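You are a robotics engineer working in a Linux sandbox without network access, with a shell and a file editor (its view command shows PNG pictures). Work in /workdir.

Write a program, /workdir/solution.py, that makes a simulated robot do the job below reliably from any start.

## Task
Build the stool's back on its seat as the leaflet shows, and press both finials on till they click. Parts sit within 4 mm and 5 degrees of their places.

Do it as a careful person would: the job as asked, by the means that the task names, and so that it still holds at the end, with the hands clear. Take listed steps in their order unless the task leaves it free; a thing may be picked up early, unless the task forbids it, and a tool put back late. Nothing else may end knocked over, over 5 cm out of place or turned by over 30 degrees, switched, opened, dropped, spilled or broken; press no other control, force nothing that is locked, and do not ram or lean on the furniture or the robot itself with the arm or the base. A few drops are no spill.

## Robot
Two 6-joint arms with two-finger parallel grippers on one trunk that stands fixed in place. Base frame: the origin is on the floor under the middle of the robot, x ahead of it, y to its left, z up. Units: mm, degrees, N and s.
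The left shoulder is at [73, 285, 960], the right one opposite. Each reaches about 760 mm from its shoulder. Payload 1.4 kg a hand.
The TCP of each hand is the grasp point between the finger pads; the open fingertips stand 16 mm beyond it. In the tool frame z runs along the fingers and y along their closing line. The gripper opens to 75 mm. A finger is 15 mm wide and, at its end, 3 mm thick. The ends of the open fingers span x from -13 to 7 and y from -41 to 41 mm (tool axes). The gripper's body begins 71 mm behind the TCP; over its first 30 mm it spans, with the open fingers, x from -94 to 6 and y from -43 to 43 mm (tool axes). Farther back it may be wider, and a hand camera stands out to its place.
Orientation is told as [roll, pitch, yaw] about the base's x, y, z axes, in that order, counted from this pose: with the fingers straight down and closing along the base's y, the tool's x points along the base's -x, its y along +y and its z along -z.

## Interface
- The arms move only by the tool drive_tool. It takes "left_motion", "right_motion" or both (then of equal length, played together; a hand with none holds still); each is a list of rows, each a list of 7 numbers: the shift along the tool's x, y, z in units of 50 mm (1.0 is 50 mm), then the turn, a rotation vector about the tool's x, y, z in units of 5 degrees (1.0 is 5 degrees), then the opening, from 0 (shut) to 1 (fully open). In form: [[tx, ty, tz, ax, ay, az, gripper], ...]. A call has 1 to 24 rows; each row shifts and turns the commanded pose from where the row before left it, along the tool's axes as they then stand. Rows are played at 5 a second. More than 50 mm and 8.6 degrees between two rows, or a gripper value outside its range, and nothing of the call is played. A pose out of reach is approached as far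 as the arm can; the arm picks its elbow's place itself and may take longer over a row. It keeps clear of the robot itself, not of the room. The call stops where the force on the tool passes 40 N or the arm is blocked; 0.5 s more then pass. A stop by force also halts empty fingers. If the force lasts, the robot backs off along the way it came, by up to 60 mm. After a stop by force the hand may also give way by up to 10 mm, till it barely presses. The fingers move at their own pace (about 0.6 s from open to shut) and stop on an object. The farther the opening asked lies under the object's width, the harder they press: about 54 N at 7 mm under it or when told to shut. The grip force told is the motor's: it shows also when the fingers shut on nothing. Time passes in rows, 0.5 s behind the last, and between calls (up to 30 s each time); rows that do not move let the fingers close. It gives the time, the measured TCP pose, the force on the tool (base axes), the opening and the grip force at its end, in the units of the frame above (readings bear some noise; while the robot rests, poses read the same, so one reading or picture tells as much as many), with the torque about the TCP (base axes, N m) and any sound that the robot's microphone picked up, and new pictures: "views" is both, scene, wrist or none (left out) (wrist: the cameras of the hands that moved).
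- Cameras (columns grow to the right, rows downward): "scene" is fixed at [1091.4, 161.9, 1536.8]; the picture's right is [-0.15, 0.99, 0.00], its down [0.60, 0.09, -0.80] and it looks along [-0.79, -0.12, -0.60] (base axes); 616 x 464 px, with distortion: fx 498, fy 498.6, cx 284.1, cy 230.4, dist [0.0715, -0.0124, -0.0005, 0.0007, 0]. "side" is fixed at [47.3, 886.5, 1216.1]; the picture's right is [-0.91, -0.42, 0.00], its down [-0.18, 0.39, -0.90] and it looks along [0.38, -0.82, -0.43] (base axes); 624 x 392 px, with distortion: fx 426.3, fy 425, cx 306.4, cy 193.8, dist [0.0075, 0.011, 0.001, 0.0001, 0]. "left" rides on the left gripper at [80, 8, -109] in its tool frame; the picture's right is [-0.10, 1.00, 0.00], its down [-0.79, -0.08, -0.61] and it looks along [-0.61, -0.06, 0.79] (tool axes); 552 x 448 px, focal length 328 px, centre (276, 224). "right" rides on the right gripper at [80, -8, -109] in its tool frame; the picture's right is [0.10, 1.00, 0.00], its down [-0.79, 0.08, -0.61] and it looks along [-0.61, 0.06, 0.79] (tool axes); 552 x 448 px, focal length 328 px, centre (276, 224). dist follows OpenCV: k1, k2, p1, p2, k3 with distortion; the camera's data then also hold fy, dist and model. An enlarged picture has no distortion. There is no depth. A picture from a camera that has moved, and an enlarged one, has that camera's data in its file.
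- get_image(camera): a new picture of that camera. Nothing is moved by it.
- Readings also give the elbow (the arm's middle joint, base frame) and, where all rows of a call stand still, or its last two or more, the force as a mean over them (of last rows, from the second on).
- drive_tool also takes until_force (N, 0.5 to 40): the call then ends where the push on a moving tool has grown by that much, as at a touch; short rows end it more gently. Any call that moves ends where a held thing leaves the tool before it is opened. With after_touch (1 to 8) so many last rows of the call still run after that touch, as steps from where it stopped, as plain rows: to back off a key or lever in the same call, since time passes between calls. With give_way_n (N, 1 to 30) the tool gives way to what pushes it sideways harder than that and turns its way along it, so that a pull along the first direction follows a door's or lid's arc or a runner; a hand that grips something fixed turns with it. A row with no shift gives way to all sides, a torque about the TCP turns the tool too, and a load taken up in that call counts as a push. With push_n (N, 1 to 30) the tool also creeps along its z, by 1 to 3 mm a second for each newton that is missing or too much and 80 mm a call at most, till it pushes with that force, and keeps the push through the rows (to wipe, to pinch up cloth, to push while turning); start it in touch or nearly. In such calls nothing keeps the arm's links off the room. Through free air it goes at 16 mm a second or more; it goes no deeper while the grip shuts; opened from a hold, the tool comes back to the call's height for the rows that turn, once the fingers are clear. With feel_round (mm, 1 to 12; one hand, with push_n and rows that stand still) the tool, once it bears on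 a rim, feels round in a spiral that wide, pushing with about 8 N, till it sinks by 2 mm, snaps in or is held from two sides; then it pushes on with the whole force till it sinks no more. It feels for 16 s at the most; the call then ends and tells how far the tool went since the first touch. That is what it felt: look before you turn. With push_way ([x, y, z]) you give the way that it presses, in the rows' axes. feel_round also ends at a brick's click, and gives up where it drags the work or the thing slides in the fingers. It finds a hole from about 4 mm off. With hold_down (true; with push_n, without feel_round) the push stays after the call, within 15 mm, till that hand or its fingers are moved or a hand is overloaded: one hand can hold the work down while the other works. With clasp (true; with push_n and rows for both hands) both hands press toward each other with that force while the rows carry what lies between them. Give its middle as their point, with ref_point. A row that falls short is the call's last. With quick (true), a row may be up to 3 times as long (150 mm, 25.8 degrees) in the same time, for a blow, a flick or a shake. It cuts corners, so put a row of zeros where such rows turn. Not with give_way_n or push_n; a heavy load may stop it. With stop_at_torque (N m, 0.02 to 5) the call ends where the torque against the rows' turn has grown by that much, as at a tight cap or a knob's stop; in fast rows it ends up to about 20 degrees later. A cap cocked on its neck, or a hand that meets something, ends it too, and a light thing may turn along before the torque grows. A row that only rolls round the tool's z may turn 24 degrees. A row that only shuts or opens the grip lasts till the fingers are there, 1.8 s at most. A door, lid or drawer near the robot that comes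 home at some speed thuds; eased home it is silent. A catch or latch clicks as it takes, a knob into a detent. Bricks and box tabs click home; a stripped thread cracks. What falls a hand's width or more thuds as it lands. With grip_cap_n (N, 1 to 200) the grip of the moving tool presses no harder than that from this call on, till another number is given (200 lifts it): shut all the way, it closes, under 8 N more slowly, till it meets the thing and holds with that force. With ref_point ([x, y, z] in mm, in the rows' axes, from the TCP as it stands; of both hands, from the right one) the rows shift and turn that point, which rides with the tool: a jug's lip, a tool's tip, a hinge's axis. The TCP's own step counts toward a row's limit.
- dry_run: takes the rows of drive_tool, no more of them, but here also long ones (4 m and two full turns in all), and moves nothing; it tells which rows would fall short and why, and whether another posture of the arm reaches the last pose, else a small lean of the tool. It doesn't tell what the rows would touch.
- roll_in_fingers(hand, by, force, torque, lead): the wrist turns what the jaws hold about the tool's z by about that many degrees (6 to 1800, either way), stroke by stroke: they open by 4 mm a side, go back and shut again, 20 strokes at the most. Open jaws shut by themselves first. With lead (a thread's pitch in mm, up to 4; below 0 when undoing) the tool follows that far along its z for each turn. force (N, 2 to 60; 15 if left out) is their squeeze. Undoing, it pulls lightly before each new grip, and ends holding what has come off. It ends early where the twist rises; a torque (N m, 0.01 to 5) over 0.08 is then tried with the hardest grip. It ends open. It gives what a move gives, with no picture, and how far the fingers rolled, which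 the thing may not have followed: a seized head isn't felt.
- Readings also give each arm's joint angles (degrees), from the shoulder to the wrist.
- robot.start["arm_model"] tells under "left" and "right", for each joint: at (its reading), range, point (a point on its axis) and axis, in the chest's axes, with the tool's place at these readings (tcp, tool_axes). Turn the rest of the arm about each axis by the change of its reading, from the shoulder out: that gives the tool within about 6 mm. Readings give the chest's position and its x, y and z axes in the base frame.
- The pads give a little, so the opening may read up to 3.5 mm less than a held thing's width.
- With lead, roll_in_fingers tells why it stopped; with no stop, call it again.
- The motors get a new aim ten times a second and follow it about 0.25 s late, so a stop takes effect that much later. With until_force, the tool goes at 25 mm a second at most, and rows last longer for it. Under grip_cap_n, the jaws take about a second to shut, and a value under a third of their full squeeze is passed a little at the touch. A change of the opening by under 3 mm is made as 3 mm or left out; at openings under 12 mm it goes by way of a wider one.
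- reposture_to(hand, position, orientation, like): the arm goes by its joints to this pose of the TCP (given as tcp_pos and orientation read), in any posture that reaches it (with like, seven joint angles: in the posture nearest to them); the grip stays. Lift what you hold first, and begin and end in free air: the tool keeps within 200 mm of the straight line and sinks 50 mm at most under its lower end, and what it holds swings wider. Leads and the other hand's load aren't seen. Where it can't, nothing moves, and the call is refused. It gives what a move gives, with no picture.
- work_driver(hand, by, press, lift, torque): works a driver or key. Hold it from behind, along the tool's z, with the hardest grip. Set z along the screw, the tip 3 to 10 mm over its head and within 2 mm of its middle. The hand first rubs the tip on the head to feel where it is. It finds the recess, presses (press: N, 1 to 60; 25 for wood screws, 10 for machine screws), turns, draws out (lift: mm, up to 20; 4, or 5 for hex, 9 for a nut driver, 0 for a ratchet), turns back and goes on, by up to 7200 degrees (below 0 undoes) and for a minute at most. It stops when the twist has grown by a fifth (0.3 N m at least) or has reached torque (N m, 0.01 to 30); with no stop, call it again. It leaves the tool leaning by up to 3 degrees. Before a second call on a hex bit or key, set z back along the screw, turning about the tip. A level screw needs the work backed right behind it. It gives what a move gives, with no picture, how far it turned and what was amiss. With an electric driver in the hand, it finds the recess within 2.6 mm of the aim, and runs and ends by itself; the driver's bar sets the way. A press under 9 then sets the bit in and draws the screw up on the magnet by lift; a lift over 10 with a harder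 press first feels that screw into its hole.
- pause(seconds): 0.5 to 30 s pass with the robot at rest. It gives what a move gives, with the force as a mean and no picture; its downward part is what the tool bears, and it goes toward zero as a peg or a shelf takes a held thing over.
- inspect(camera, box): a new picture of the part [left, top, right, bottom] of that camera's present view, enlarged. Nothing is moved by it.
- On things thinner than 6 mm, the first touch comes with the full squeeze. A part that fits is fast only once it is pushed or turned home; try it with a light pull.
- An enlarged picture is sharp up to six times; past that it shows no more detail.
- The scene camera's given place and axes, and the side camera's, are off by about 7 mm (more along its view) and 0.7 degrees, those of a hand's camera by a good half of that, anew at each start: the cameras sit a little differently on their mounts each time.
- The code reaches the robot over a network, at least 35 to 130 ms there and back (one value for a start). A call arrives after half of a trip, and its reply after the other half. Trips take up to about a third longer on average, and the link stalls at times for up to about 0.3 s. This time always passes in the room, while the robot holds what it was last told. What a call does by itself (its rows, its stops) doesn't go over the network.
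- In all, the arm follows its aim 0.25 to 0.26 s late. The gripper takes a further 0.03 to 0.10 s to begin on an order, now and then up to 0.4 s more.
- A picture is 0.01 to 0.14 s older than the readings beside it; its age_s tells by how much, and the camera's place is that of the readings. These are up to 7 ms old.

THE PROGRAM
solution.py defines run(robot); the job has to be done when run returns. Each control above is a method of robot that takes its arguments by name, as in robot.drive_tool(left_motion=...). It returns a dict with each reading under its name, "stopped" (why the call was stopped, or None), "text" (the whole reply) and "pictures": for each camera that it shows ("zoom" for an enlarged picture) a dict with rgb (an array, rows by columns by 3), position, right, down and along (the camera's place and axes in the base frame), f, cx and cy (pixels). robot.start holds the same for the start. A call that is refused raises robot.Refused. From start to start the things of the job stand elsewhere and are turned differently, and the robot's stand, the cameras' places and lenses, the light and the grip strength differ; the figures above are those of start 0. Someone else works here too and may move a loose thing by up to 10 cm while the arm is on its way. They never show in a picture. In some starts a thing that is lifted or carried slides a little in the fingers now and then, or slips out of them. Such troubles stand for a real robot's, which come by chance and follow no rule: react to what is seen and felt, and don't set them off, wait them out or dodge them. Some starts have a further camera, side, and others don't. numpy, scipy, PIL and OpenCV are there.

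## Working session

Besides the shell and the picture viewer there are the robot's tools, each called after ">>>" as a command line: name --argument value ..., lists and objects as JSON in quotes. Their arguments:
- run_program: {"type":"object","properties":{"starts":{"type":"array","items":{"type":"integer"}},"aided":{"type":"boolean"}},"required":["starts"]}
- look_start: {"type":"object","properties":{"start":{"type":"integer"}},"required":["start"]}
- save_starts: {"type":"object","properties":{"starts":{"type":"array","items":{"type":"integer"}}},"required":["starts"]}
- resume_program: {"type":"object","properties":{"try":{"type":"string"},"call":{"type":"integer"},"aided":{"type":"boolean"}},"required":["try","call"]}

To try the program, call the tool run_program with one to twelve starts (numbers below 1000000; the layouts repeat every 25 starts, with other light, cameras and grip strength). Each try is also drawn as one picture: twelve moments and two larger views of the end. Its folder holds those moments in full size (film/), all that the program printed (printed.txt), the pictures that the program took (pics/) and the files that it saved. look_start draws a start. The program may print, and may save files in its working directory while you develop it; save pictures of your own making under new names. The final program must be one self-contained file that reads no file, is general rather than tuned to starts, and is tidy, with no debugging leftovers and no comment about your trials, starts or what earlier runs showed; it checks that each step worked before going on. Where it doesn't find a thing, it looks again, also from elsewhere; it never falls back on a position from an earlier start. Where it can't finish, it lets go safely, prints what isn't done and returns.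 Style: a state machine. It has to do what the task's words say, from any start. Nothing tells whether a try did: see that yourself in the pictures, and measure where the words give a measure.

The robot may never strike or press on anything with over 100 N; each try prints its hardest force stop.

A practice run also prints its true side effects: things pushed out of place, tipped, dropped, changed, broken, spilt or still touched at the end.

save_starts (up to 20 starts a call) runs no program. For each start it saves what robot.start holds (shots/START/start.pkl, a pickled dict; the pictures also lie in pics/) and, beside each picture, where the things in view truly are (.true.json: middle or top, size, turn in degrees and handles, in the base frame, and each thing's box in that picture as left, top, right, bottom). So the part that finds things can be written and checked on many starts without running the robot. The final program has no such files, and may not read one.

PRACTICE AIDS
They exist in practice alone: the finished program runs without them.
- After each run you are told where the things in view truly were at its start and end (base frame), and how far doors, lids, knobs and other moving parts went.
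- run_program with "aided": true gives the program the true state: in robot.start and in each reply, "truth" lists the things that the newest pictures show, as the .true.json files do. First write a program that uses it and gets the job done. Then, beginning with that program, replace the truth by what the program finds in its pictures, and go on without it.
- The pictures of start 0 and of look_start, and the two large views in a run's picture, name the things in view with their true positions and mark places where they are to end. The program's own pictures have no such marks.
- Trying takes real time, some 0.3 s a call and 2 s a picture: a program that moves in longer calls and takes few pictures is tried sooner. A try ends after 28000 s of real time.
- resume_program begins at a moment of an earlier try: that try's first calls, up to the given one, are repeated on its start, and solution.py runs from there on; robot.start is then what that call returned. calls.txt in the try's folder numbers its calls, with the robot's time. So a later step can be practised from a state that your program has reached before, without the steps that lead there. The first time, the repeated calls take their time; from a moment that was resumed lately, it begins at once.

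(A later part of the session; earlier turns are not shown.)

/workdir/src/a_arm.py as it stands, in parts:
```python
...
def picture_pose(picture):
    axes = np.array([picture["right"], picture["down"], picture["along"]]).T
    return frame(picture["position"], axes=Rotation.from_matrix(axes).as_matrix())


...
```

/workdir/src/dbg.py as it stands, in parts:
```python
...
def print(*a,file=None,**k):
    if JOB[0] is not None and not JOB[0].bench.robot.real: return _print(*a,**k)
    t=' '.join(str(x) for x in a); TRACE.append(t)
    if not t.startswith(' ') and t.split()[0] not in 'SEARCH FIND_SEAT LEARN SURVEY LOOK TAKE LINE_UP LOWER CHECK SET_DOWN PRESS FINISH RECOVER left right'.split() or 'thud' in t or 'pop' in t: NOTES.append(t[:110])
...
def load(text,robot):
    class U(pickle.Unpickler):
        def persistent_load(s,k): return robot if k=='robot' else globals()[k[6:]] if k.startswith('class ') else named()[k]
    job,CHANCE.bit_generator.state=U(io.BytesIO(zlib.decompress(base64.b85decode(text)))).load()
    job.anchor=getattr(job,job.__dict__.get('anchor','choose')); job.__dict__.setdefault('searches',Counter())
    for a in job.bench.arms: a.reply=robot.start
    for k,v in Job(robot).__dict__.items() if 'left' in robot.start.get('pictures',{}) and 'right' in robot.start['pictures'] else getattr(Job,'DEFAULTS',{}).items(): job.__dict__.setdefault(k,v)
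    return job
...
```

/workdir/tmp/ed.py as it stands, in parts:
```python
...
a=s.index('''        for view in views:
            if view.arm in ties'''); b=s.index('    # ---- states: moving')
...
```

```bash
cd /workdir; cat src/c_parts.py
```

```text
# ------------------------------------------------------------------------------------------- parts

class Part:
    """A kind of part. Its shape is points on its edges, each with the normals of the two faces that meet there."""

    def __init__(self, name, tint, edges, balls):
        self.name, self.tint, self.edges, self.balls = name, tint, np.array(edges, float), np.array(balls, float)
        self.middle = self.balls[:, :3].mean(0)
        self.turned, self.width, self.weight = False, 0.0, 0.0
        self.leading = self                   # the piece of its shape by which it is lined up
        self.light_grip = FULL_GRIP           # the grip in which it is lowered into place
        self.closings = []                    # grips to take it with, one after the other, and the openings to expect
        self.lying = np.eye(4)                # its pose when it lies on a top with its middle over the origin
        self.probes = np.zeros((0, 7))        # centre, radius and direction of slices, for a quick search
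        self.grasps = np.zeros((0, 4, 4))     # tool poses in the part's frame
        self.grasp_costs, self.last_grasp_costs = np.zeros(0), np.zeros(0)

    def outline(self, eye):
        """The edge points on the outline as seen from eye (in the part's frame), and their outward normals."""
        points, *faces = np.moveaxis(self.edges, 1, 0)
        first, second = ((normals * (eye - points)).sum(1) for normals in faces)
        normals = faces[0] * abs(second)[:, None] + faces[1] * abs(first)[:, None]
        points, normals = points[first * second < 0], unit(normals[first * second < 0])
        if self is FINIAL:  # its collar may be in line with its ball
            free = norm(np.cross(self.middle - points, unit(eye - points))) > 13.8
            points, normals = points[free], normals[free]
        return points, normals

    def tint_at(self, pose):
        """A peg that lies shines, as a finial does."""
        return "glossy" if self.turned and lean(pose) > 35 else self.tint

    def lay(self, pitch, height):
        turned = frame(turn=[0, pitch, 0])
        self.lying = frame(-at(turned, self.middle) * [1, 1, 0] + height * UP) @ turned

    def allow(self, grasps, costs, last_costs):
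        """Keeps the grasps in which the part is clear of the palm and the camera."""
        body = moved_balls(grasps, hand_balls(self.width)[2 * len(FINGER_SHAPE):])
        clear = (ball_distance(body[..., :3], [self.balls]) - body[..., 3]).min(-1) > 0
        self.grasps, self.grasp_costs, self.last_grasp_costs = grasps[clear], costs[clear], last_costs[clear]

    def twins(self, pose, rolls=(0,)):
        """The poses that look the same as this one and are worth trying for a grasp."""
        if not self.turned:
            return pose[None]
        if not 35 < lean(pose) < 145:
            return pose @ spun(np.arange(0, 360, 7.5))
        return pose @ spun(bearing(pose[2, :3]) + np.add.outer([0, 180], rolls).ravel())


def combinations(*choices):
    return [grid.ravel() for grid in np.meshgrid(*choices)]


def turned_part(name, profile, spacing):
    """A part turned on a lathe, from its heights and radii; the origin is the middle of its lower end."""
    profile = np.array(profile, float)
    corners = np.vstack([[0, 0], profile, [profile[-1, 0], 0]])
    faces = unit(np.diff(corners, axis=0)) * [1, -1]

    def normal(face, angle):
        return face[0] * heading(angle) + face[1] * UP

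    edges = []
    for start, end, face in zip(corners[:-1], corners[1:], faces):
        count = round(norm(end - start) / spacing) * (face[0] > 0.3)
        for height, radius in start + np.outer((np.arange(count) + 0.5) / max(count, 1), end - start):
            edges += [(radius * heading(a) + height * UP, normal(face, a - 5), normal(face, a + 5))
                      for a in np.arange(0, 360, 10)]
    for (height, radius), below, above in zip(profile, faces[:-1], faces[1:]):
        if below[0] * above[1] > below[1] * above[0]:
            edges += [(radius * heading(a) + height * UP, normal(below, a), normal(above, a))
                      for a in np.linspace(0, 360, int(2 * np.pi * radius / 1.5), endpoint=False)]
    widest = profile[:, 1].max()
    heights = np.linspace(profile[0, 1], profile[-1, 0] - profile[-1, 1], int(profile[-1, 0] / widest) + 1)
    balls = [[0, 0, height, np.interp(height + np.array([-4, 0, 4]), *profile.T).max()] for height in heights]
    part = Part(name, "pale", edges, balls)
    part.turned = True
    return part


def make_peg(name, profile, width, belly, tilt):
    """It is set in with the fingers at its belly, raised by tilt or more, so that its top clears the palm."""
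    part = turned_part(name, profile, 4.5)
    part.leading = Part(name, part.tint, part.edges[part.edges[:, 0, 2] < belly + 18], part.balls)
    part.width, part.light_grip, part.closings = width, 4, [(FULL_GRIP, width - 5.5, width + 3)]
    part.lay(90, width / 2)
    part.probes = np.array([np.r_[ball, way * UP] for ball in part.balls[::2] for way in (1, -1)])
    heights, depths, tilts = combinations([belly, belly + 30], [0, 9], np.r_[-86:87:4, 96:140:10, -136:-90:10])
    costs = (heights > belly) * 3.0 + depths / 4 + (abs(tilts) > 90) * 2.0
    part.allow(hand_pose(np.outer(heights, UP), 0, tilts) @ frame(np.outer(-depths, UP)), costs,
               np.where((tilts >= tilt) & (tilts < 80) & (heights == belly), ((tilts - tilt - 4) / 7) ** 2, np.inf))
    return part


def make_finial():
    ball = [(22 - 15 * np.cos(angle), 15 * np.sin(angle)) for angle in np.radians(np.arange(40, 175, 12))]
    part = turned_part("finial", [(0, 11), (4, 11), (8, 8.5)] + ball, 3.0)
    part.tint = "glossy"
    part.width, part.middle, part.balls = 30.0, 22 * UP, np.array([[0, 0, 22, 15], [0, 0, 7, 10.0]])
    part.closings = [(8, 27.6, 41), (FULL_GRIP, 26, 41)]  # caught off its middle, a hard grip would shoot it away
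    part.lay(79, 10.8)
    part.probes = np.array([np.r_[part.balls[0], way] for way in np.vstack([heading(np.arange(0, 360, 45)), UP, -UP])])
    across, last = np.arange(-180, 180, 5), np.arange(0, 41, 5)
    styles = np.array([(tilt, 4) for tilt in (-34, -24, -10, 5, 20, 35, 45, 48, 51)]
                      + [(51, 7), (43, 9), (46, 9), (49, 9), (44, 12), (46, 12)])
    yaws, numbers = combinations(np.arange(0, 360, 12), range(len(styles)))
    tilts, depths = styles[numbers].T
    askew = inverse(part.lying) @ hand_pose(15 * UP, yaws, tilts) @ frame(np.outer(-depths, UP))
    part.allow(np.vstack([hand_pose(part.middle, 0, np.r_[last, across]) @ frame(-4 * UP), askew]),
               np.r_[0 * last, 0 * across, depths / 2 + 8 * np.sin(np.radians(yaws)) ** 2],
               np.r_[((last - 10) / 12) ** 2, np.full(len(across) + len(yaws), np.inf)])
    return part


def make_rail(inner=117.0, outer=147.0, span=75.0, height=32.0):
    """The origin is the middle of its arc, level with its underside."""
    edges, levels = [], np.arange(2, height, 4)
    for radius, out in ((inner, -1), (outer, 1)):
        for a in np.linspace(-span, span, 51):
            edges += [(radius * heading(a) + z * UP, out * heading(a), up * UP) for z, up in ((0, -1), (height, 1))]
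            edges += [(radius * heading(a) + z * UP, out * heading(a - 1.5), out * heading(a + 1.5))
                      for z in levels if out > 0]
    for a in (-span, span):
        end = heading(a + np.sign(a) * 90)
        edges += [(radius * heading(a) + z * UP, end, up * UP)
                  for radius in np.arange(inner + 2, outer, 3) for z, up in ((0, -1), (height, 1))]
        edges += [(radius * heading(a) + z * UP, end, out * heading(a))
                  for radius, out in ((inner, -1), (outer, 1)) for z in np.arange(1.5, height, 3)]
    angles = np.linspace(6 - span, span - 6, 19)
    part = Part("rail", "brown", edges, np.c_[132 * heading(angles) + height / 2 * UP, np.full(19, 18.0)])
    part.width, part.middle, part.weight = outer - inner, np.array([88.6, 0, height / 2]), 2.0
    part.closings = [(FULL_GRIP, part.width - 5.5, part.width + 3)]
    part.lay(0, 0)
    ends = [np.r_[ball[:3], 16, way * unit(ball[:3] * [1, 1, 0])] for ball in part.balls[[0, -1]] for way in (1, -1)]
    sides = [np.r_[ball[:3], 20, heading(a + way)] for ball, a in zip(part.balls, angles) for way in (90, -90)]
    part.probes = np.array(2 * ends + sides + 2 * ends)
    angles, ways, tilts = combinations(np.arange(-50, 51, 5), [90, -90], np.arange(-20, 46, 5))
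    part.allow(hand_pose(132 * heading(angles) + 20 * UP, angles + ways, tilts), (angles / 25) ** 2,
               (tilts / 40) ** 2 + (15 - tilts).clip(0))  # it is lined up best with the fingers raised
    return part


def joined(pieces):
    """Pegs in their places, as one shape."""
    edges = [each.part.edges @ each.pose[:3, :3].T + np.outer([1, 0, 0], place(each.pose)) for each in pieces]
    balls = [moved_balls(each.pose, each.part.balls) for each in pieces]
    return Part("group", "pale", np.vstack(edges), np.vstack(balls))


SPINDLE = make_peg("spindle", [(0, 6), (24, 6), (52, 8.5), (68, 8.5), (144, 5), (158, 5), (164, 2.75)], 17, 64, 50)
POST = make_peg("post", [(0, 8), (20, 8), (20, 12), (36, 12), (42.5, 9.5), (59, 12), (88, 12), (134, 9.5), (142, 13),
                         (150, 13), (150, 8), (180, 8), (183, 6.5), (183, 5), (191, 5), (194, 3.5)], 24, 68, 59)
FINIAL, RAIL = make_finial(), make_rail()
PIN = turned_part("pin", [(0, 8), (3, 6.5), (3, 5), (11, 5), (14, 3.5)], 1.0)  # what the rail leaves free of a post
WORK_AREA = np.array([[-230.0, -610], [350, 600]])
RACK_TOP, RACK_FLOOR, RACK_RIM = -3.0, -23.0, 25.0
PLAIN, SURE, CERTAIN = 0.35, 0.55, 0.8  # shares of its outline at which a part counts as seen


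def edge_scores(view, part, poses, points, normals, reach):
    """How well the picture shows an edge of this part at each point, for each pose; and where it is too dark."""
    local = (inverse(view.camera) @ poses).astype(np.float32)
    spots = apply(local, points.astype(np.float32))
    turned = normals.astype(np.float32) @ local[:, :3, :3].transpose(0, 2, 1)
    tangents = spots[..., :2] / np.maximum(spots[..., 2:], 1)
    pixels, outward = tangents * view.focal + view.centre, unit(turned[..., :2] - tangents * turned[..., 2:])
    deep, inner, outer, far = (view.sample(view.layer(part.tint_at(poses[0])), pixels + way * outward)
                               for way in (-reach - 1.5, -reach, reach, reach + 1.5))
    step = np.log((inner[..., :3] + 12) / (outer[..., :3] + 12))
    mean = step.mean(-1, keepdims=True)
    contrast = np.sqrt(0.3 * mean[..., 0] ** 2 + 1.5 * ((step - mean) ** 2).sum(-1))
    fading = np.clip((deep[..., 3] - far[..., 3]) / 0.3, -1, 1)
    scores = np.minimum(deep[..., 3] / 0.3, 1) * (0.7 * contrast / (contrast + 0.15) + 0.3 * fading)
    dark = (deep[..., 0] < 45) & (deep[..., 3] < 0.15)
    return np.where(dark, 0.25, scores), dark


def fit(part, views, pose, spread, about=None, rounds=20):
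    """The pose near this one whose outline the views show best, and the share of the outline that they show.

    spread is the doubt in shift and turn along the axes of the frame about.
    """
    about = frame(at(pose, part.middle)) if about is None else about
    spread = np.array(spread, float)

    def posed(changes):
        return about @ frame(changes[:, :3] * spread[:3], changes[:, 3:] * spread[3:]) @ inverse(about) @ pose

    def outlines(best):
        for view in views:
            points, normals = part.outline(place(inverse(best) @ view.camera))
            shown = view.shows(apply(best, points))
            if shown.sum() > 5:
                yield view, points[shown], normals[shown]

    def ranked(changes, shown, reach):
        poses, worth = posed(changes), -0.25 * (changes ** 2).sum(1)
        for view, points, normals in shown:
            worth += edge_scores(view, part, poses, points, normals, reach)[0].sum(1)
        return changes[np.argsort(-worth)]

    trials = np.vstack([np.zeros(6), 1.2 * CHANCE.normal(size=(60 * rounds, 6))]) * (spread > 0)
    lines = (np.eye(6)[spread > 0, None] * np.linspace(-1, 1, 17)[:, None] ** 3).reshape(-1, 6) * 2
    for number, reach in enumerate(np.geomspace(3.5, 1.0, rounds)):
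        if number % 4 == 0:
            shown = list(outlines(posed(trials[:1])[0]))
        elite = ranked(trials, shown, reach)[:max(12, 40 - 2 * number)]
        a, b, c = elite[CHANCE.integers(len(elite), size=(3, 110))]
        noise = CHANCE.normal(size=a.shape) * (CHANCE.random(a.shape) < 0.35) * 0.6 * 0.85 ** number * (spread > 0)
        trials = np.vstack([elite, a + CHANCE.uniform(0, 0.9, (len(a), 1)) * (b - c) + noise]
                           + [elite[0] + lines] * (number % 3 == 1))
    best = posed(trials[:4].mean(0)[None])
    results = [edge_scores(view, part, best, points, normals, 1.5) for view, points, normals in outlines(best[0])]
    good = sum((scores > 0.38).sum() for scores, _ in results)
    return best[0], good / (sum((1 - 0.7 * dark).sum() for _, dark in results) + 5)


def tie_to_mates(view, mates, about, screen):
    """Corrects a view by the shapes that stand in place, one after the other; the balls screen hide some of them."""
    view.screens.append(screen + [0, 0, 0, 3])
    for mate, spread in mates:
        found, quality = fit(mate, [view], np.eye(4), spread, about)
        if quality > PLAIN:
            view.correction = inverse(found) @ view.correction
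    view.screens.pop()


def tie_in_height(view, better, part, pose):
    """Corrects a view so that it shows a part at the same height as a better one does."""
    spread = [2.5, 2.5, 5, 1.5, 1.5, 0]
    (own, own_quality), (true, quality) = (fit(part, [each], pose, spread) for each in (view, better))
    if min(own_quality, quality) > SURE:
        view.correction = frame((place(true) - place(own)) * UP) @ view.correction


def peaks(image, least, apart):
    """The local maxima of an image that reach least, highest first."""
    tops = np.argwhere((image >= least) & (image == cv2.dilate(image, np.ones((apart, apart)))))
    return [tuple(top) for top in tops[np.argsort(-image[tuple(tops.T)])]]


def find_pegs(views, low, high):
    """The spindles and posts that stand in the rack between two corners, as part and pose."""
    columns = []
    for height in np.arange(12, 130, 13):
        plans = [view.plan(view.layer("pale"), low, high, height, 2.0) for view in views]
        pale = [np.where(plan[..., 0] < 40, 0.5, np.minimum(plan[..., 3] / 0.6, 1)) for plan, _ in plans]
        columns.append(np.prod(np.array(pale) + 0.05, 0) ** (1.5 / len(views)))
    standing, points = cv2.GaussianBlur(np.mean(columns, 0).astype(np.float32), (0, 0), 1.5), plans[0][1]
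    feet = [frame(np.r_[points[spot][:2], RACK_FLOOR]) for spot in peaks(standing, 0.5, 19)[:14]]
    pegs = []
    for part, count, least in ((POST, 2, SURE), (SPINDLE, 6, PLAIN)):
        fits = [fit(part, views, foot, [3, 3, 1, 0.8, 0.8, 0], rounds=10) for foot in feet]
        best = [k for k in np.argsort([-quality for _, quality in fits])[:count] if fits[k][1] > least]
        pegs += [(part, frame(np.r_[at(fits[k][0], part.middle)[:2], RACK_FLOOR])) for k in best]
        feet = [foot for k, foot in enumerate(feet) if k not in best]
    return pegs


def find_rack(views):
    """Two corners of the largest red thing on the table."""
    votes = []
    for view in views:
        (red, points), (pale, _) = (view.plan(view.layer(tint), *WORK_AREA, -9.0, 3.0) for tint in ("red", "pale"))
        hidden = (red[..., 3] < 0.5) & ((red[..., 0] < 75) | (pale[..., 3] > 0.5))
        votes.append(np.where(hidden, 0, 2 * red[..., 3] - 1))
    red = cv2.GaussianBlur(np.sum(votes, 0).astype(np.float32), (0, 0), 1.0) > 0.4
    red = cv2.morphologyEx(red.astype(np.uint8), cv2.MORPH_OPEN, np.ones((3, 3)))
    stats = cv2.connectedComponentsWithStats(red)[2]
    left, top, columns, rows, _ = max(stats[1:], key=lambda row: row[4], default=np.zeros(5))
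    if min(columns, rows) < 30:
        raise Trouble("the rack was not found")
    return points[top, left, :2], points[top + rows - 1, left + columns - 1, :2]


def share_shown(part, view, pose):
    if not view.frames(at(pose, part.middle)[None])[0]:
        return 0.0
    return view.shows(apply(pose, part.outline(place(inverse(pose) @ view.camera))[0][::3])).mean()


def likely_poses(part, view, low, high):
    """Poses in which the part might lie on a top between two corners, and how well their slices match the view."""
    step = 8.0 if part is RAIL else 4.0
    x, y = combinations(np.arange(low[0], high[0], step), np.arange(low[1], high[1], step))
    spots = np.c_[x, y, 0 * x]
    spots[:, 2] = view.space.ground(spots)
    turns = spun(np.arange(0, 360, 360 if part is FINIAL else 8)) @ part.lying
    eye, (red, _, _, likeness) = place(view.camera), cv2.split(view.layer(part.tint_at(part.lying)))
    if part.turned:
        likeness *= np.clip(4 * (red / (cv2.blur(red, (61, 61)) + 1) - 0.7), 0, 1)
    for ball in [ball for name, balls in view.space.things.items() if name not in view.ignore for ball in balls]:
        if view.frames(ball[None, :3])[0]:
            radius = (ball[3] + 5) * view.focal / norm(ball[:3] - eye) + 2
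            cv2.circle(likeness, view.pixels(ball[None, :3])[0].astype(int).tolist(), int(radius), 0, -1)
    core = apply(turns, part.probes[[len(part.probes) // 2], :3])[:, 0]
    likely = np.nonzero(view.sample(likeness, view.pixels(spots + core[:, None])) > 0.3)
    poses, scores = frame(spots[likely[1]]) @ turns[likely[0]], []
    for some in np.array_split(poses, len(poses) // 2000 + 1):
        centres = apply(some, part.probes[:, :3])
        across = unit(np.cross(part.probes[:, 4:] @ some[:, :3, :3].transpose(0, 2, 1), centres - eye))
        inner, outer = (view.sample(likeness, view.pixels(centres + across * reach[:, None]))
                        for reach in (0.5 * part.probes[:, 3], part.probes[:, 3] + 5))
        scores.append(np.minimum(inner - outer, 0.5).mean(1))
    scores = np.concatenate(scores)
    poses, scores = poses[scores > 0.05], scores[scores > 0.05]
    free = view.space.gap(moved_balls(poses, part.balls), view.ignore) > -8
    return poses[free], scores[free]


def find_lying(part, views, low, high):
    """Poses in which the views agree that this part lies on a top, with their quality, the best first."""
    tables = [likely_poses(part, view, low, high) for view in views]
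    middles = [at(poses, part.middle) for poses, _ in tables]
    guesses = []
    for (poses, scores), own in zip(tables, middles):
        left = scores.copy()
        for _ in range(5):
            if left.max(initial=0) < 0.15:
                break
            pose, middle = poses[left.argmax()], own[left.argmax()]
            left[norm(own - middle) < 25] = 0
            opinions = [(others[norm(theirs - middle) < 14].max(initial=0), norm(place(view.camera) - middle), view)
                        for view, (_, others), theirs in zip(views, tables, middles)
                        if share_shown(part, view, pose) > 0.7]
            if opinions:
                support = sum(score for score, _, _ in opinions) / (len(opinions) + 0.3)
                guesses.append((support, pose, max(opinions, key=lambda opinion: opinion[0] - opinion[1] / 2000)[2]))
    found = []
    for support, pose, view in sorted(guesses, key=lambda guess: -guess[0]):
        apart = all(norm(at(pose, part.middle) - at(other, part.middle)) > 25 for other, _ in found)
        if support > 0.12 and len(found) < 4 and apart:
            found.append(settle(part, [view], pose, rounds=10))
    return sorted((pair for pair in found if pair[1] > SURE), key=lambda pair: -pair[1])


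def settle(part, views, pose, rounds=20):
    """Fits a part that rests near this pose. It has no quality off the bench, mostly hidden or inside another thing."""
    pose, quality = fit_resting(part, views, pose, rounds)
    middle, balls, view = at(pose, part.middle)[:2], moved_balls(pose, part.balls), views[0]
    others = [thing for name, thing in view.space.things.items() if name not in view.ignore and part.turned]
    return pose, quality * ((WORK_AREA[0] < middle).all() and (middle < WORK_AREA[1]).all()
                            and max(share_shown(part, view, pose) for view in views) > 0.5
                            and (ball_distance(balls[:, :3], others) - balls[:, 3]).min() > -7)


def fit_resting(part, views, pose, rounds):
    """A peg may lie either way round; with two views, a peg or the rail may also lean on something."""
    middle, leaning = at(pose, part.middle), len(views) > 1
    about = frame(middle) @ spun(bearing(pose[:3, 2]))
    if part is FINIAL:
        return fit_finial(views, pose, rounds)
    if part is RAIL:
        level, quality = fit(part, views, pose, [6, 6, 1, 0.3, 0.3, 7], frame(place(pose)), rounds + 4)
        if quality > 0.88 or not leaning:
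            return level, quality
        tilted = fit(part, views, level, [8, 8, 12, 8, 8, 5], rounds=rounds + 12)
        return tilted if tilted[1] > quality + 0.05 else (level, quality)
    if lean(pose) < 35:
        return fit(part, views, pose, [3, 3, 2, 1, 1, 0], rounds=rounds)
    spread = [8, 4, 2 + 6 * leaning, 0, 1.5 + 5 * leaning, 5]
    trials = [fit(part, views, about @ spun(yaw) @ inverse(about) @ pose, spread, about, rounds) for yaw in (0, 180)]
    return max(trials, key=lambda trial: trial[1])


POSTURES = np.concatenate([spun(np.linspace(0, 360, int(30 * np.sin(np.radians(tilt))) + 1, endpoint=False))
                           @ frame(turn=[0, tilt, 0]) for tilt in np.r_[0, np.linspace(79, 180, 8)]])


def match_postures(view, middle):
    """How well the view shows a finial in each of the POSTURES near middle, and where its ball then is."""
    cut = Cutout(view, middle, 28, 16, 1.0)
    shown = view.shows(cut.points[::3, ::3].reshape(-1, 3)).reshape(len(cut.points[::3]), -1).astype(np.float32)
    telling = cv2.resize(shown, cut.red.shape) * np.clip((cut.red - 30) / 25, 0, 1)
    wood, light = np.clip((cut.likeness - 0.58) / 0.2, -1, 1) * telling - 0.15, np.log(cut.red + 12)

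    def shape(pose, *rings):
        return cut.shape((np.vstack(rings) - FINIAL.middle) @ pose[:3, :3].T)

    def mean_light(pose, *rings):
        mask = shape(pose, *rings)
        return under(mask / mask.sum(), light)

    ball, scores, middles = np.clip(15.3 - np.hypot(*np.mgrid[-28:29, -28:29]), 0, 1), [], []
    for pose in POSTURES:
        match = under(np.maximum(ball, shape(pose, ring(0, 10.5), ring(4, 10.5), ring(11, 8.5))), wood)
        facing = pose[:3, 2] @ cut.axes[:, 2] - 0.2
        if facing > 0:  # then its bore shows, darker than all sides of its underside
            arcs = np.add.outer([0, 90, 180, 270], [-25, 0, 25])
            sides = [mean_light(pose, ring(0, 7, arc), ring(0, 9, arc)) for arc in arcs]
            match += 80 * facing * np.clip((np.min(sides, 0) - mean_light(pose, ring(0, 3.5))) / 0.2 - 0.5, -1, 1)
        scores.append(match.max())
        middles.append(middle + cut.shifts.reshape(-1, 3)[match.argmax()])
    return np.array(scores), np.array(middles)


def fit_finial(views, pose, rounds):
    """A finial stands or lies, and may rarely rest on its ball; it may have rolled since it had this pose."""
    middle, tilts = at(pose, FINIAL.middle), lean(POSTURES)
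    views = [view for view in views if share_shown(FINIAL, view, pose) > 0.6] or views
    matches = [match_postures(view, middle) for view in views]
    best = np.argmax(sum(scores for scores, _ in matches) - 25 * (tilts > 80))
    height = middle[2] + 7 * (int(tilts[best] < 35) - int(lean(pose) < 35))
    fits = []
    for view, (_, middles) in zip(views, matches):
        sight = middles[best] - place(view.camera)
        spot = middles[best] + sight * (height - middles[best, 2]) / sight[2]
        guess = frame(spot) @ POSTURES[best] @ frame(-FINIAL.middle)
        fits.append(fit(FINIAL, [view], guess, [1.2, 1.2, 0, 0, 0, 3], rounds=rounds))
    return max(fits, key=lambda pair: pair[1])[0], np.mean([quality for _, quality in fits])
```

```bash
cd /workdir; ls; ls shots | head -40 | tr '\n' ' '; ls tmp | head -80 | tr '\n' ' '; ls shots/0/pics 2>/dev/null; python - <<'E'
import json,glob
f=glob.glob('shots/0/pics/*scene*.true.json')
print(f)
d=json.load(open(f[0]))
print(json.dumps(d)[:3500])
E
```

```text
__pycache__
cache
dev
old
pics
runs
shots
solution.py
src
src_024
src_025
src_026
src_027
src_028
src_033
start0
tmp
tools
0 1 10 11 12 13 14 15 16 17 18 19 2 20 21 22 23 24 3 4 5 6 7 8 9 a.png b.png ed.py far.py finA.pkl finB.pkl final.py finial_views.pkl g0.txt grp.py grp0.pkl grp1.pkl iA.pkl iB.pkl k1.txt k2.txt look.png m_left.png m_right.png m_scene.png m_side.png o1 o1.txt o2 o2.txt pegA.pkl pegB.pkl q.py rA.pkl rB.pkl stops.py take.png 000_left.json
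000_left.png
000_left.true.json
000_right.json
000_right.png
000_right.true.json
000_scene.json
000_scene.png
000_scene.true.json
000_side.json
000_side.png
000_side.true.json
['shots/0/pics/000_scene.true.json']
{"time_s": 0.0, "things": [{"name": "back post", "centre": [475.0, -340.0, 842.0], "size": [26.0, 26.0, 194.0], "yaw": -90.0, "tilt": 0, "foot_top_z": [745.0, 939.0], "box": [58, 269, 87, 319]}, {"name": "spindle", "centre": [405.0, -200.0, 827.0], "size": [17.0, 17.0, 164.0], "yaw": -90.0, "tilt": 0, "foot_top_z": [745.0, 909.0], "box": [151, 263, 168, 319]}, {"name": "spindle", "centre": [335.0, -270.0, 827.0], "size": [17.0, 17.0, 164.0], "yaw": -90.0, "tilt": 0, "foot_top_z": [745.0, 909.0], "box": [130, 238, 148, 291]}, {"name": "spindle", "centre": [405.0, -270.0, 827.0], "size": [17.0, 17.0, 164.0], "yaw": -90.0, "tilt": 0, "foot_top_z": [745.0, 909.0], "box": [115, 260, 136, 316]}, {"name": "spindle", "centre": [405.0, -340.0, 827.0], "size": [17.0, 17.0, 164.0], "yaw": -90.0, "tilt": 0, "foot_top_z": [745.0, 909.0], "box": [82, 257, 104, 312]}, {"name": "spindle", "centre": [475.0, -270.0, 827.0], "size": [17.0, 17.0, 164.0], "yaw": -90.0, "tilt": 0, "foot_top_z": [745.0, 909.0], "box": [100, 284, 118, 322]}, {"name": "spindle", "centre": [335.0, -200.0, 827.0], "size": [17.0, 17.0, 164.0], "yaw": -90.0, "tilt": 0, "foot_top_z": [745.0, 909.0], "box": [163, 241, 178, 295]}, {"name": "back post", "centre": [475.0, -200.0, 842.0], "size": [26.0, 26.0, 194.0], "yaw": -90.0, "tilt": 0, "foot_top_z": [745.0, 939.0], "box": [133, 275, 155, 325]}, {"name": "back rail", "centre": [357.0, 369.0, 756.0], "size": [284.0, 117.0, 32.0], "yaw": 154.0, "tilt": 0, "foot_top_z": [740.0, 772.0], "box": [405, 291, 487, 355]}, {"name": "ball finial", "centre": [417.0, -463.0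, 754.0], "size": [30.0, 30.0, 37.0], "yaw": -75.0, "tilt": 79, "foot_top_z": [736.0, 773.0], "box": [32, 304, 53, 315]}, {"name": "ball finial", "centre": [231.0, -309.0, 754.0], "size": [30.0, 30.0, 37.0], "yaw": 82.0, "tilt": 79, "foot_top_z": [736.0, 773.0], "box": [140, 255, 154, 268]}, {"name": "stool seat", "centre": [358.0, 50.0, 754.0], "size": [320.0, 305.0, 28.0], "yaw": -90.0, "tilt": 0, "foot_top_z": [740.0, 768.0], "box": [210, 259, 362, 346]}]}
```

```bash
cd /workdir; cat tmp/stops.py; cat tools/sub.py; cat tools/b.sh
```

```text
import sys; sys.path.insert(0,'/workdir/tools')
from fits import *
D='/workdir/runs/033_start214'
g=build(D+'/solution.py'); V=[]
_f=g['find_red_blocks']
def frb(views,*a):
    V[:]=views; return _f(views,*a)
g['find_red_blocks']=frb
g['STOP_AT']=lambda s,n:n=='take'
with contextlib.redirect_stdout(io.StringIO()):
    try: g['run'](Replay(D))
    except End as e: print(e)
ims=[]
for sgn in (-1,1):
  for i,v in enumerate(V):
    lo,hi=(-170,sgn*185-60),(20,sgn*185+60)
    if v.frames(np.array([[-70,sgn*180,-12.]]))[0]:
        im,_=v.plan(v.rgb,lo,hi,-12.,0.5); im=np.ascontiguousarray(im[:,:,::-1]); im=np.clip(im*1.5,0,255).astype(np.uint8)
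        for x in (-110,-30): im[int((x+170)*2),::3]=(0,255,0)
        for y in (164,196): im[::3,int((sgn*y-lo[1])*2)]=(0,255,0)
        ims.append((im,'%d %s %d'%(i,v.arm.name[0],sgn)))
print(len(ims)); cv2.imwrite('tmp/a.png',mont(ims,6,240,380))
def sub(p,*pairs):
    p='/workdir/src/'+p; s=open(p).read()
    for a,b in pairs:
        assert s.count(a)==1,(p,a,s.count(a)); s=s.replace(a,b)
    open(p,'w').write(s)
cd /workdir; cat src/[a-y]_*.py src/dbg.py "$@" > solution.py; python -m py_compile solution.py
```

```bash
cd /workdir; ls runs/034_start242; python - <<'E'
import json,glob
for s in range(25):
    out={}
    for f in glob.glob('shots/%d/pics/*.true.json'%s):
        for t in json.load(open(f))['things']:
            out.setdefault(t['name'],t)
    print(s,[ (n,t['centre'],t['size'],t['yaw']) for n,t in out.items() if n not in('back post','spindle','back rail','ball finial')])
E
grep -il leaflet runs/034_start242/* | head
```

```text
calls.txt
film
film.png
log.pkl
pics
printed.txt
solution.py
states.pkl
trace.txt
0 [('stool seat', [358.0, 50.0, 754.0], [320.0, 305.0, 28.0], -90.0)]
1 [('stool seat', [458.0, 0.0, 754.0], [320.0, 305.0, 28.0], -90.0)]
2 [('stool seat', [408.0, 100.0, 754.0], [320.0, 305.0, 28.0], -90.0)]
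3 [('stool seat', [458.0, 0.0, 754.0], [320.0, 305.0, 28.0], -90.0)]
4 [('stool seat', [458.0, 100.0, 754.0], [320.0, 305.0, 28.0], -90.0)]
5 [('stool seat', [358.0, 50.0, 754.0], [320.0, 305.0, 28.0], -90.0)]
6 [('stool seat', [408.0, 50.0, 754.0], [320.0, 305.0, 28.0], -90.0)]
7 [('stool seat', [408.0, 100.0, 754.0], [320.0, 305.0, 28.0], -90.0)]
8 [('stool seat', [508.0, -50.0, 754.0], [320.0, 305.0, 28.0], -90.0)]
9 [('stool seat', [408.0, 100.0, 754.0], [320.0, 305.0, 28.0], -90.0)]
10 [('stool seat', [458.0, 50.0, 754.0], [320.0, 305.0, 28.0], -90.0)]
11 [('stool seat', [458.0, 100.0, 754.0], [320.0, 305.0, 28.0], -90.0)]
12 [('stool seat', [458.0, -50.0, 754.0], [320.0, 305.0, 28.0], -90.0)]
13 [('stool seat', [457.0, 100.0, 754.0], [320.0, 305.0, 28.0], -90.0)]
14 [('stool seat', [458.0, 50.0, 754.0], [320.0, 305.0, 28.0], -90.0)]
15 [('stool seat', [408.0, -50.0, 754.0], [320.0, 305.0, 28.0], -90.0)]
16 [('stool seat', [408.0, 0.0, 754.0], [320.0, 305.0, 28.0], -90.0)]
17 [('stool seat', [408.0, 150.0, 754.0], [320.0, 305.0, 28.0], -90.0)]
18 [('stool seat', [458.0, 50.0, 754.0], [320.0, 305.0, 28.0], -90.0)]
19 [('stool seat', [458.0, 50.0, 754.0], [320.0, 305.0, 28.0], -90.0)]
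20 [('stool seat', [458.0, 100.0, 754.0], [320.0, 305.0, 28.0], -90.0)]
21 [('stool seat', [408.0, 0.0, 754.0], [320.0, 305.0, 28.0], -90.0)]
22 [('stool seat', [358.0, -50.0, 754.0], [320.0, 305.0, 28.0], -90.0)]
23 [('stool seat', [508.0, 50.0, 754.0], [320.0, 305.0, 28.0], -90.0)]
24 [('stool seat', [458.0, -50.0, 754.0], [320.0, 305.0, 28.0], -90.0)]
runs/034_start242/solution.pygrep: runs/034_start242/film: Is a directory
grep: runs/034_start242/pics: Is a directory
```

```bash
cd /workdir; cat > tmp/leaf.py <<'E'
import json,glob,cv2,numpy as np
ims=[]
for s in range(25):
    c=json.load(open('shots/%d/pics/000_scene.json'%s)); im=cv2.imread('shots/%d/pics/000_scene.png'%s)
    if s==0: print(c)
    seat=[t for t in json.load(open('shots/%d/pics/000_scene.true.json'%s))['things'] if t['name']=='stool seat'][0]['centre']
    c=c.get('camera',c)
    x,y=np.meshgrid(np.arange(-200,600,2.5),np.arange(-100,700,2.5),indexing='ij')
    P=np.stack([x+seat[0]-7.5,y+seat[1],740+0*x],-1).reshape(-1,3)
    R=np.array([c['right'],c['down'],c['along']])
    L=(P-c['position'])@R.T
    K=np.array([[c['f'],0,c['cx']],[0,c.get('fy',c['f']),c['cy']],[0,0,1.]])
    px=cv2.projectPoints(L,np.zeros(3),np.zeros(3),K,np.array(c.get('dist',[0]*5),float))[0].reshape(x.shape+(2,)).astype(np.float32)
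    o=cv2.remap(im,px,None,cv2.INTER_LINEAR)
    o[int(412/2.5),::3]=(0,255,0); o[::3,int(210/2.5)]=(0,255,0); o[::3,int(660/2.5)]=(0,255,0)
    cv2.putText(o,'%d %d,%d'%(s,seat[0],seat[1]),(4,14),0,0.5,(0,255,255),1); ims.append(o)
cv2.imwrite('tmp/a.png',np.vstack([np.hstack(ims[i*5:i*5+5]) for i in range(5)]))
E
rm -f tmp/a.png; python tmp/leaf.py
```

```text
{'position': [1091.4, 161.9, 1536.8], 'right': [-0.1485, 0.9889, 0.0], 'down': [0.5952, 0.0894, -0.7986], 'along': [-0.7898, -0.1186, -0.6018], 'f': 498.0, 'cx': 284.1, 'cy': 230.4, 'fy': 498.6, 'dist': [0.0715, -0.0124, -0.0005, 0.0007, 0], 'model': 'radial', 'age_s': 0.046}
```

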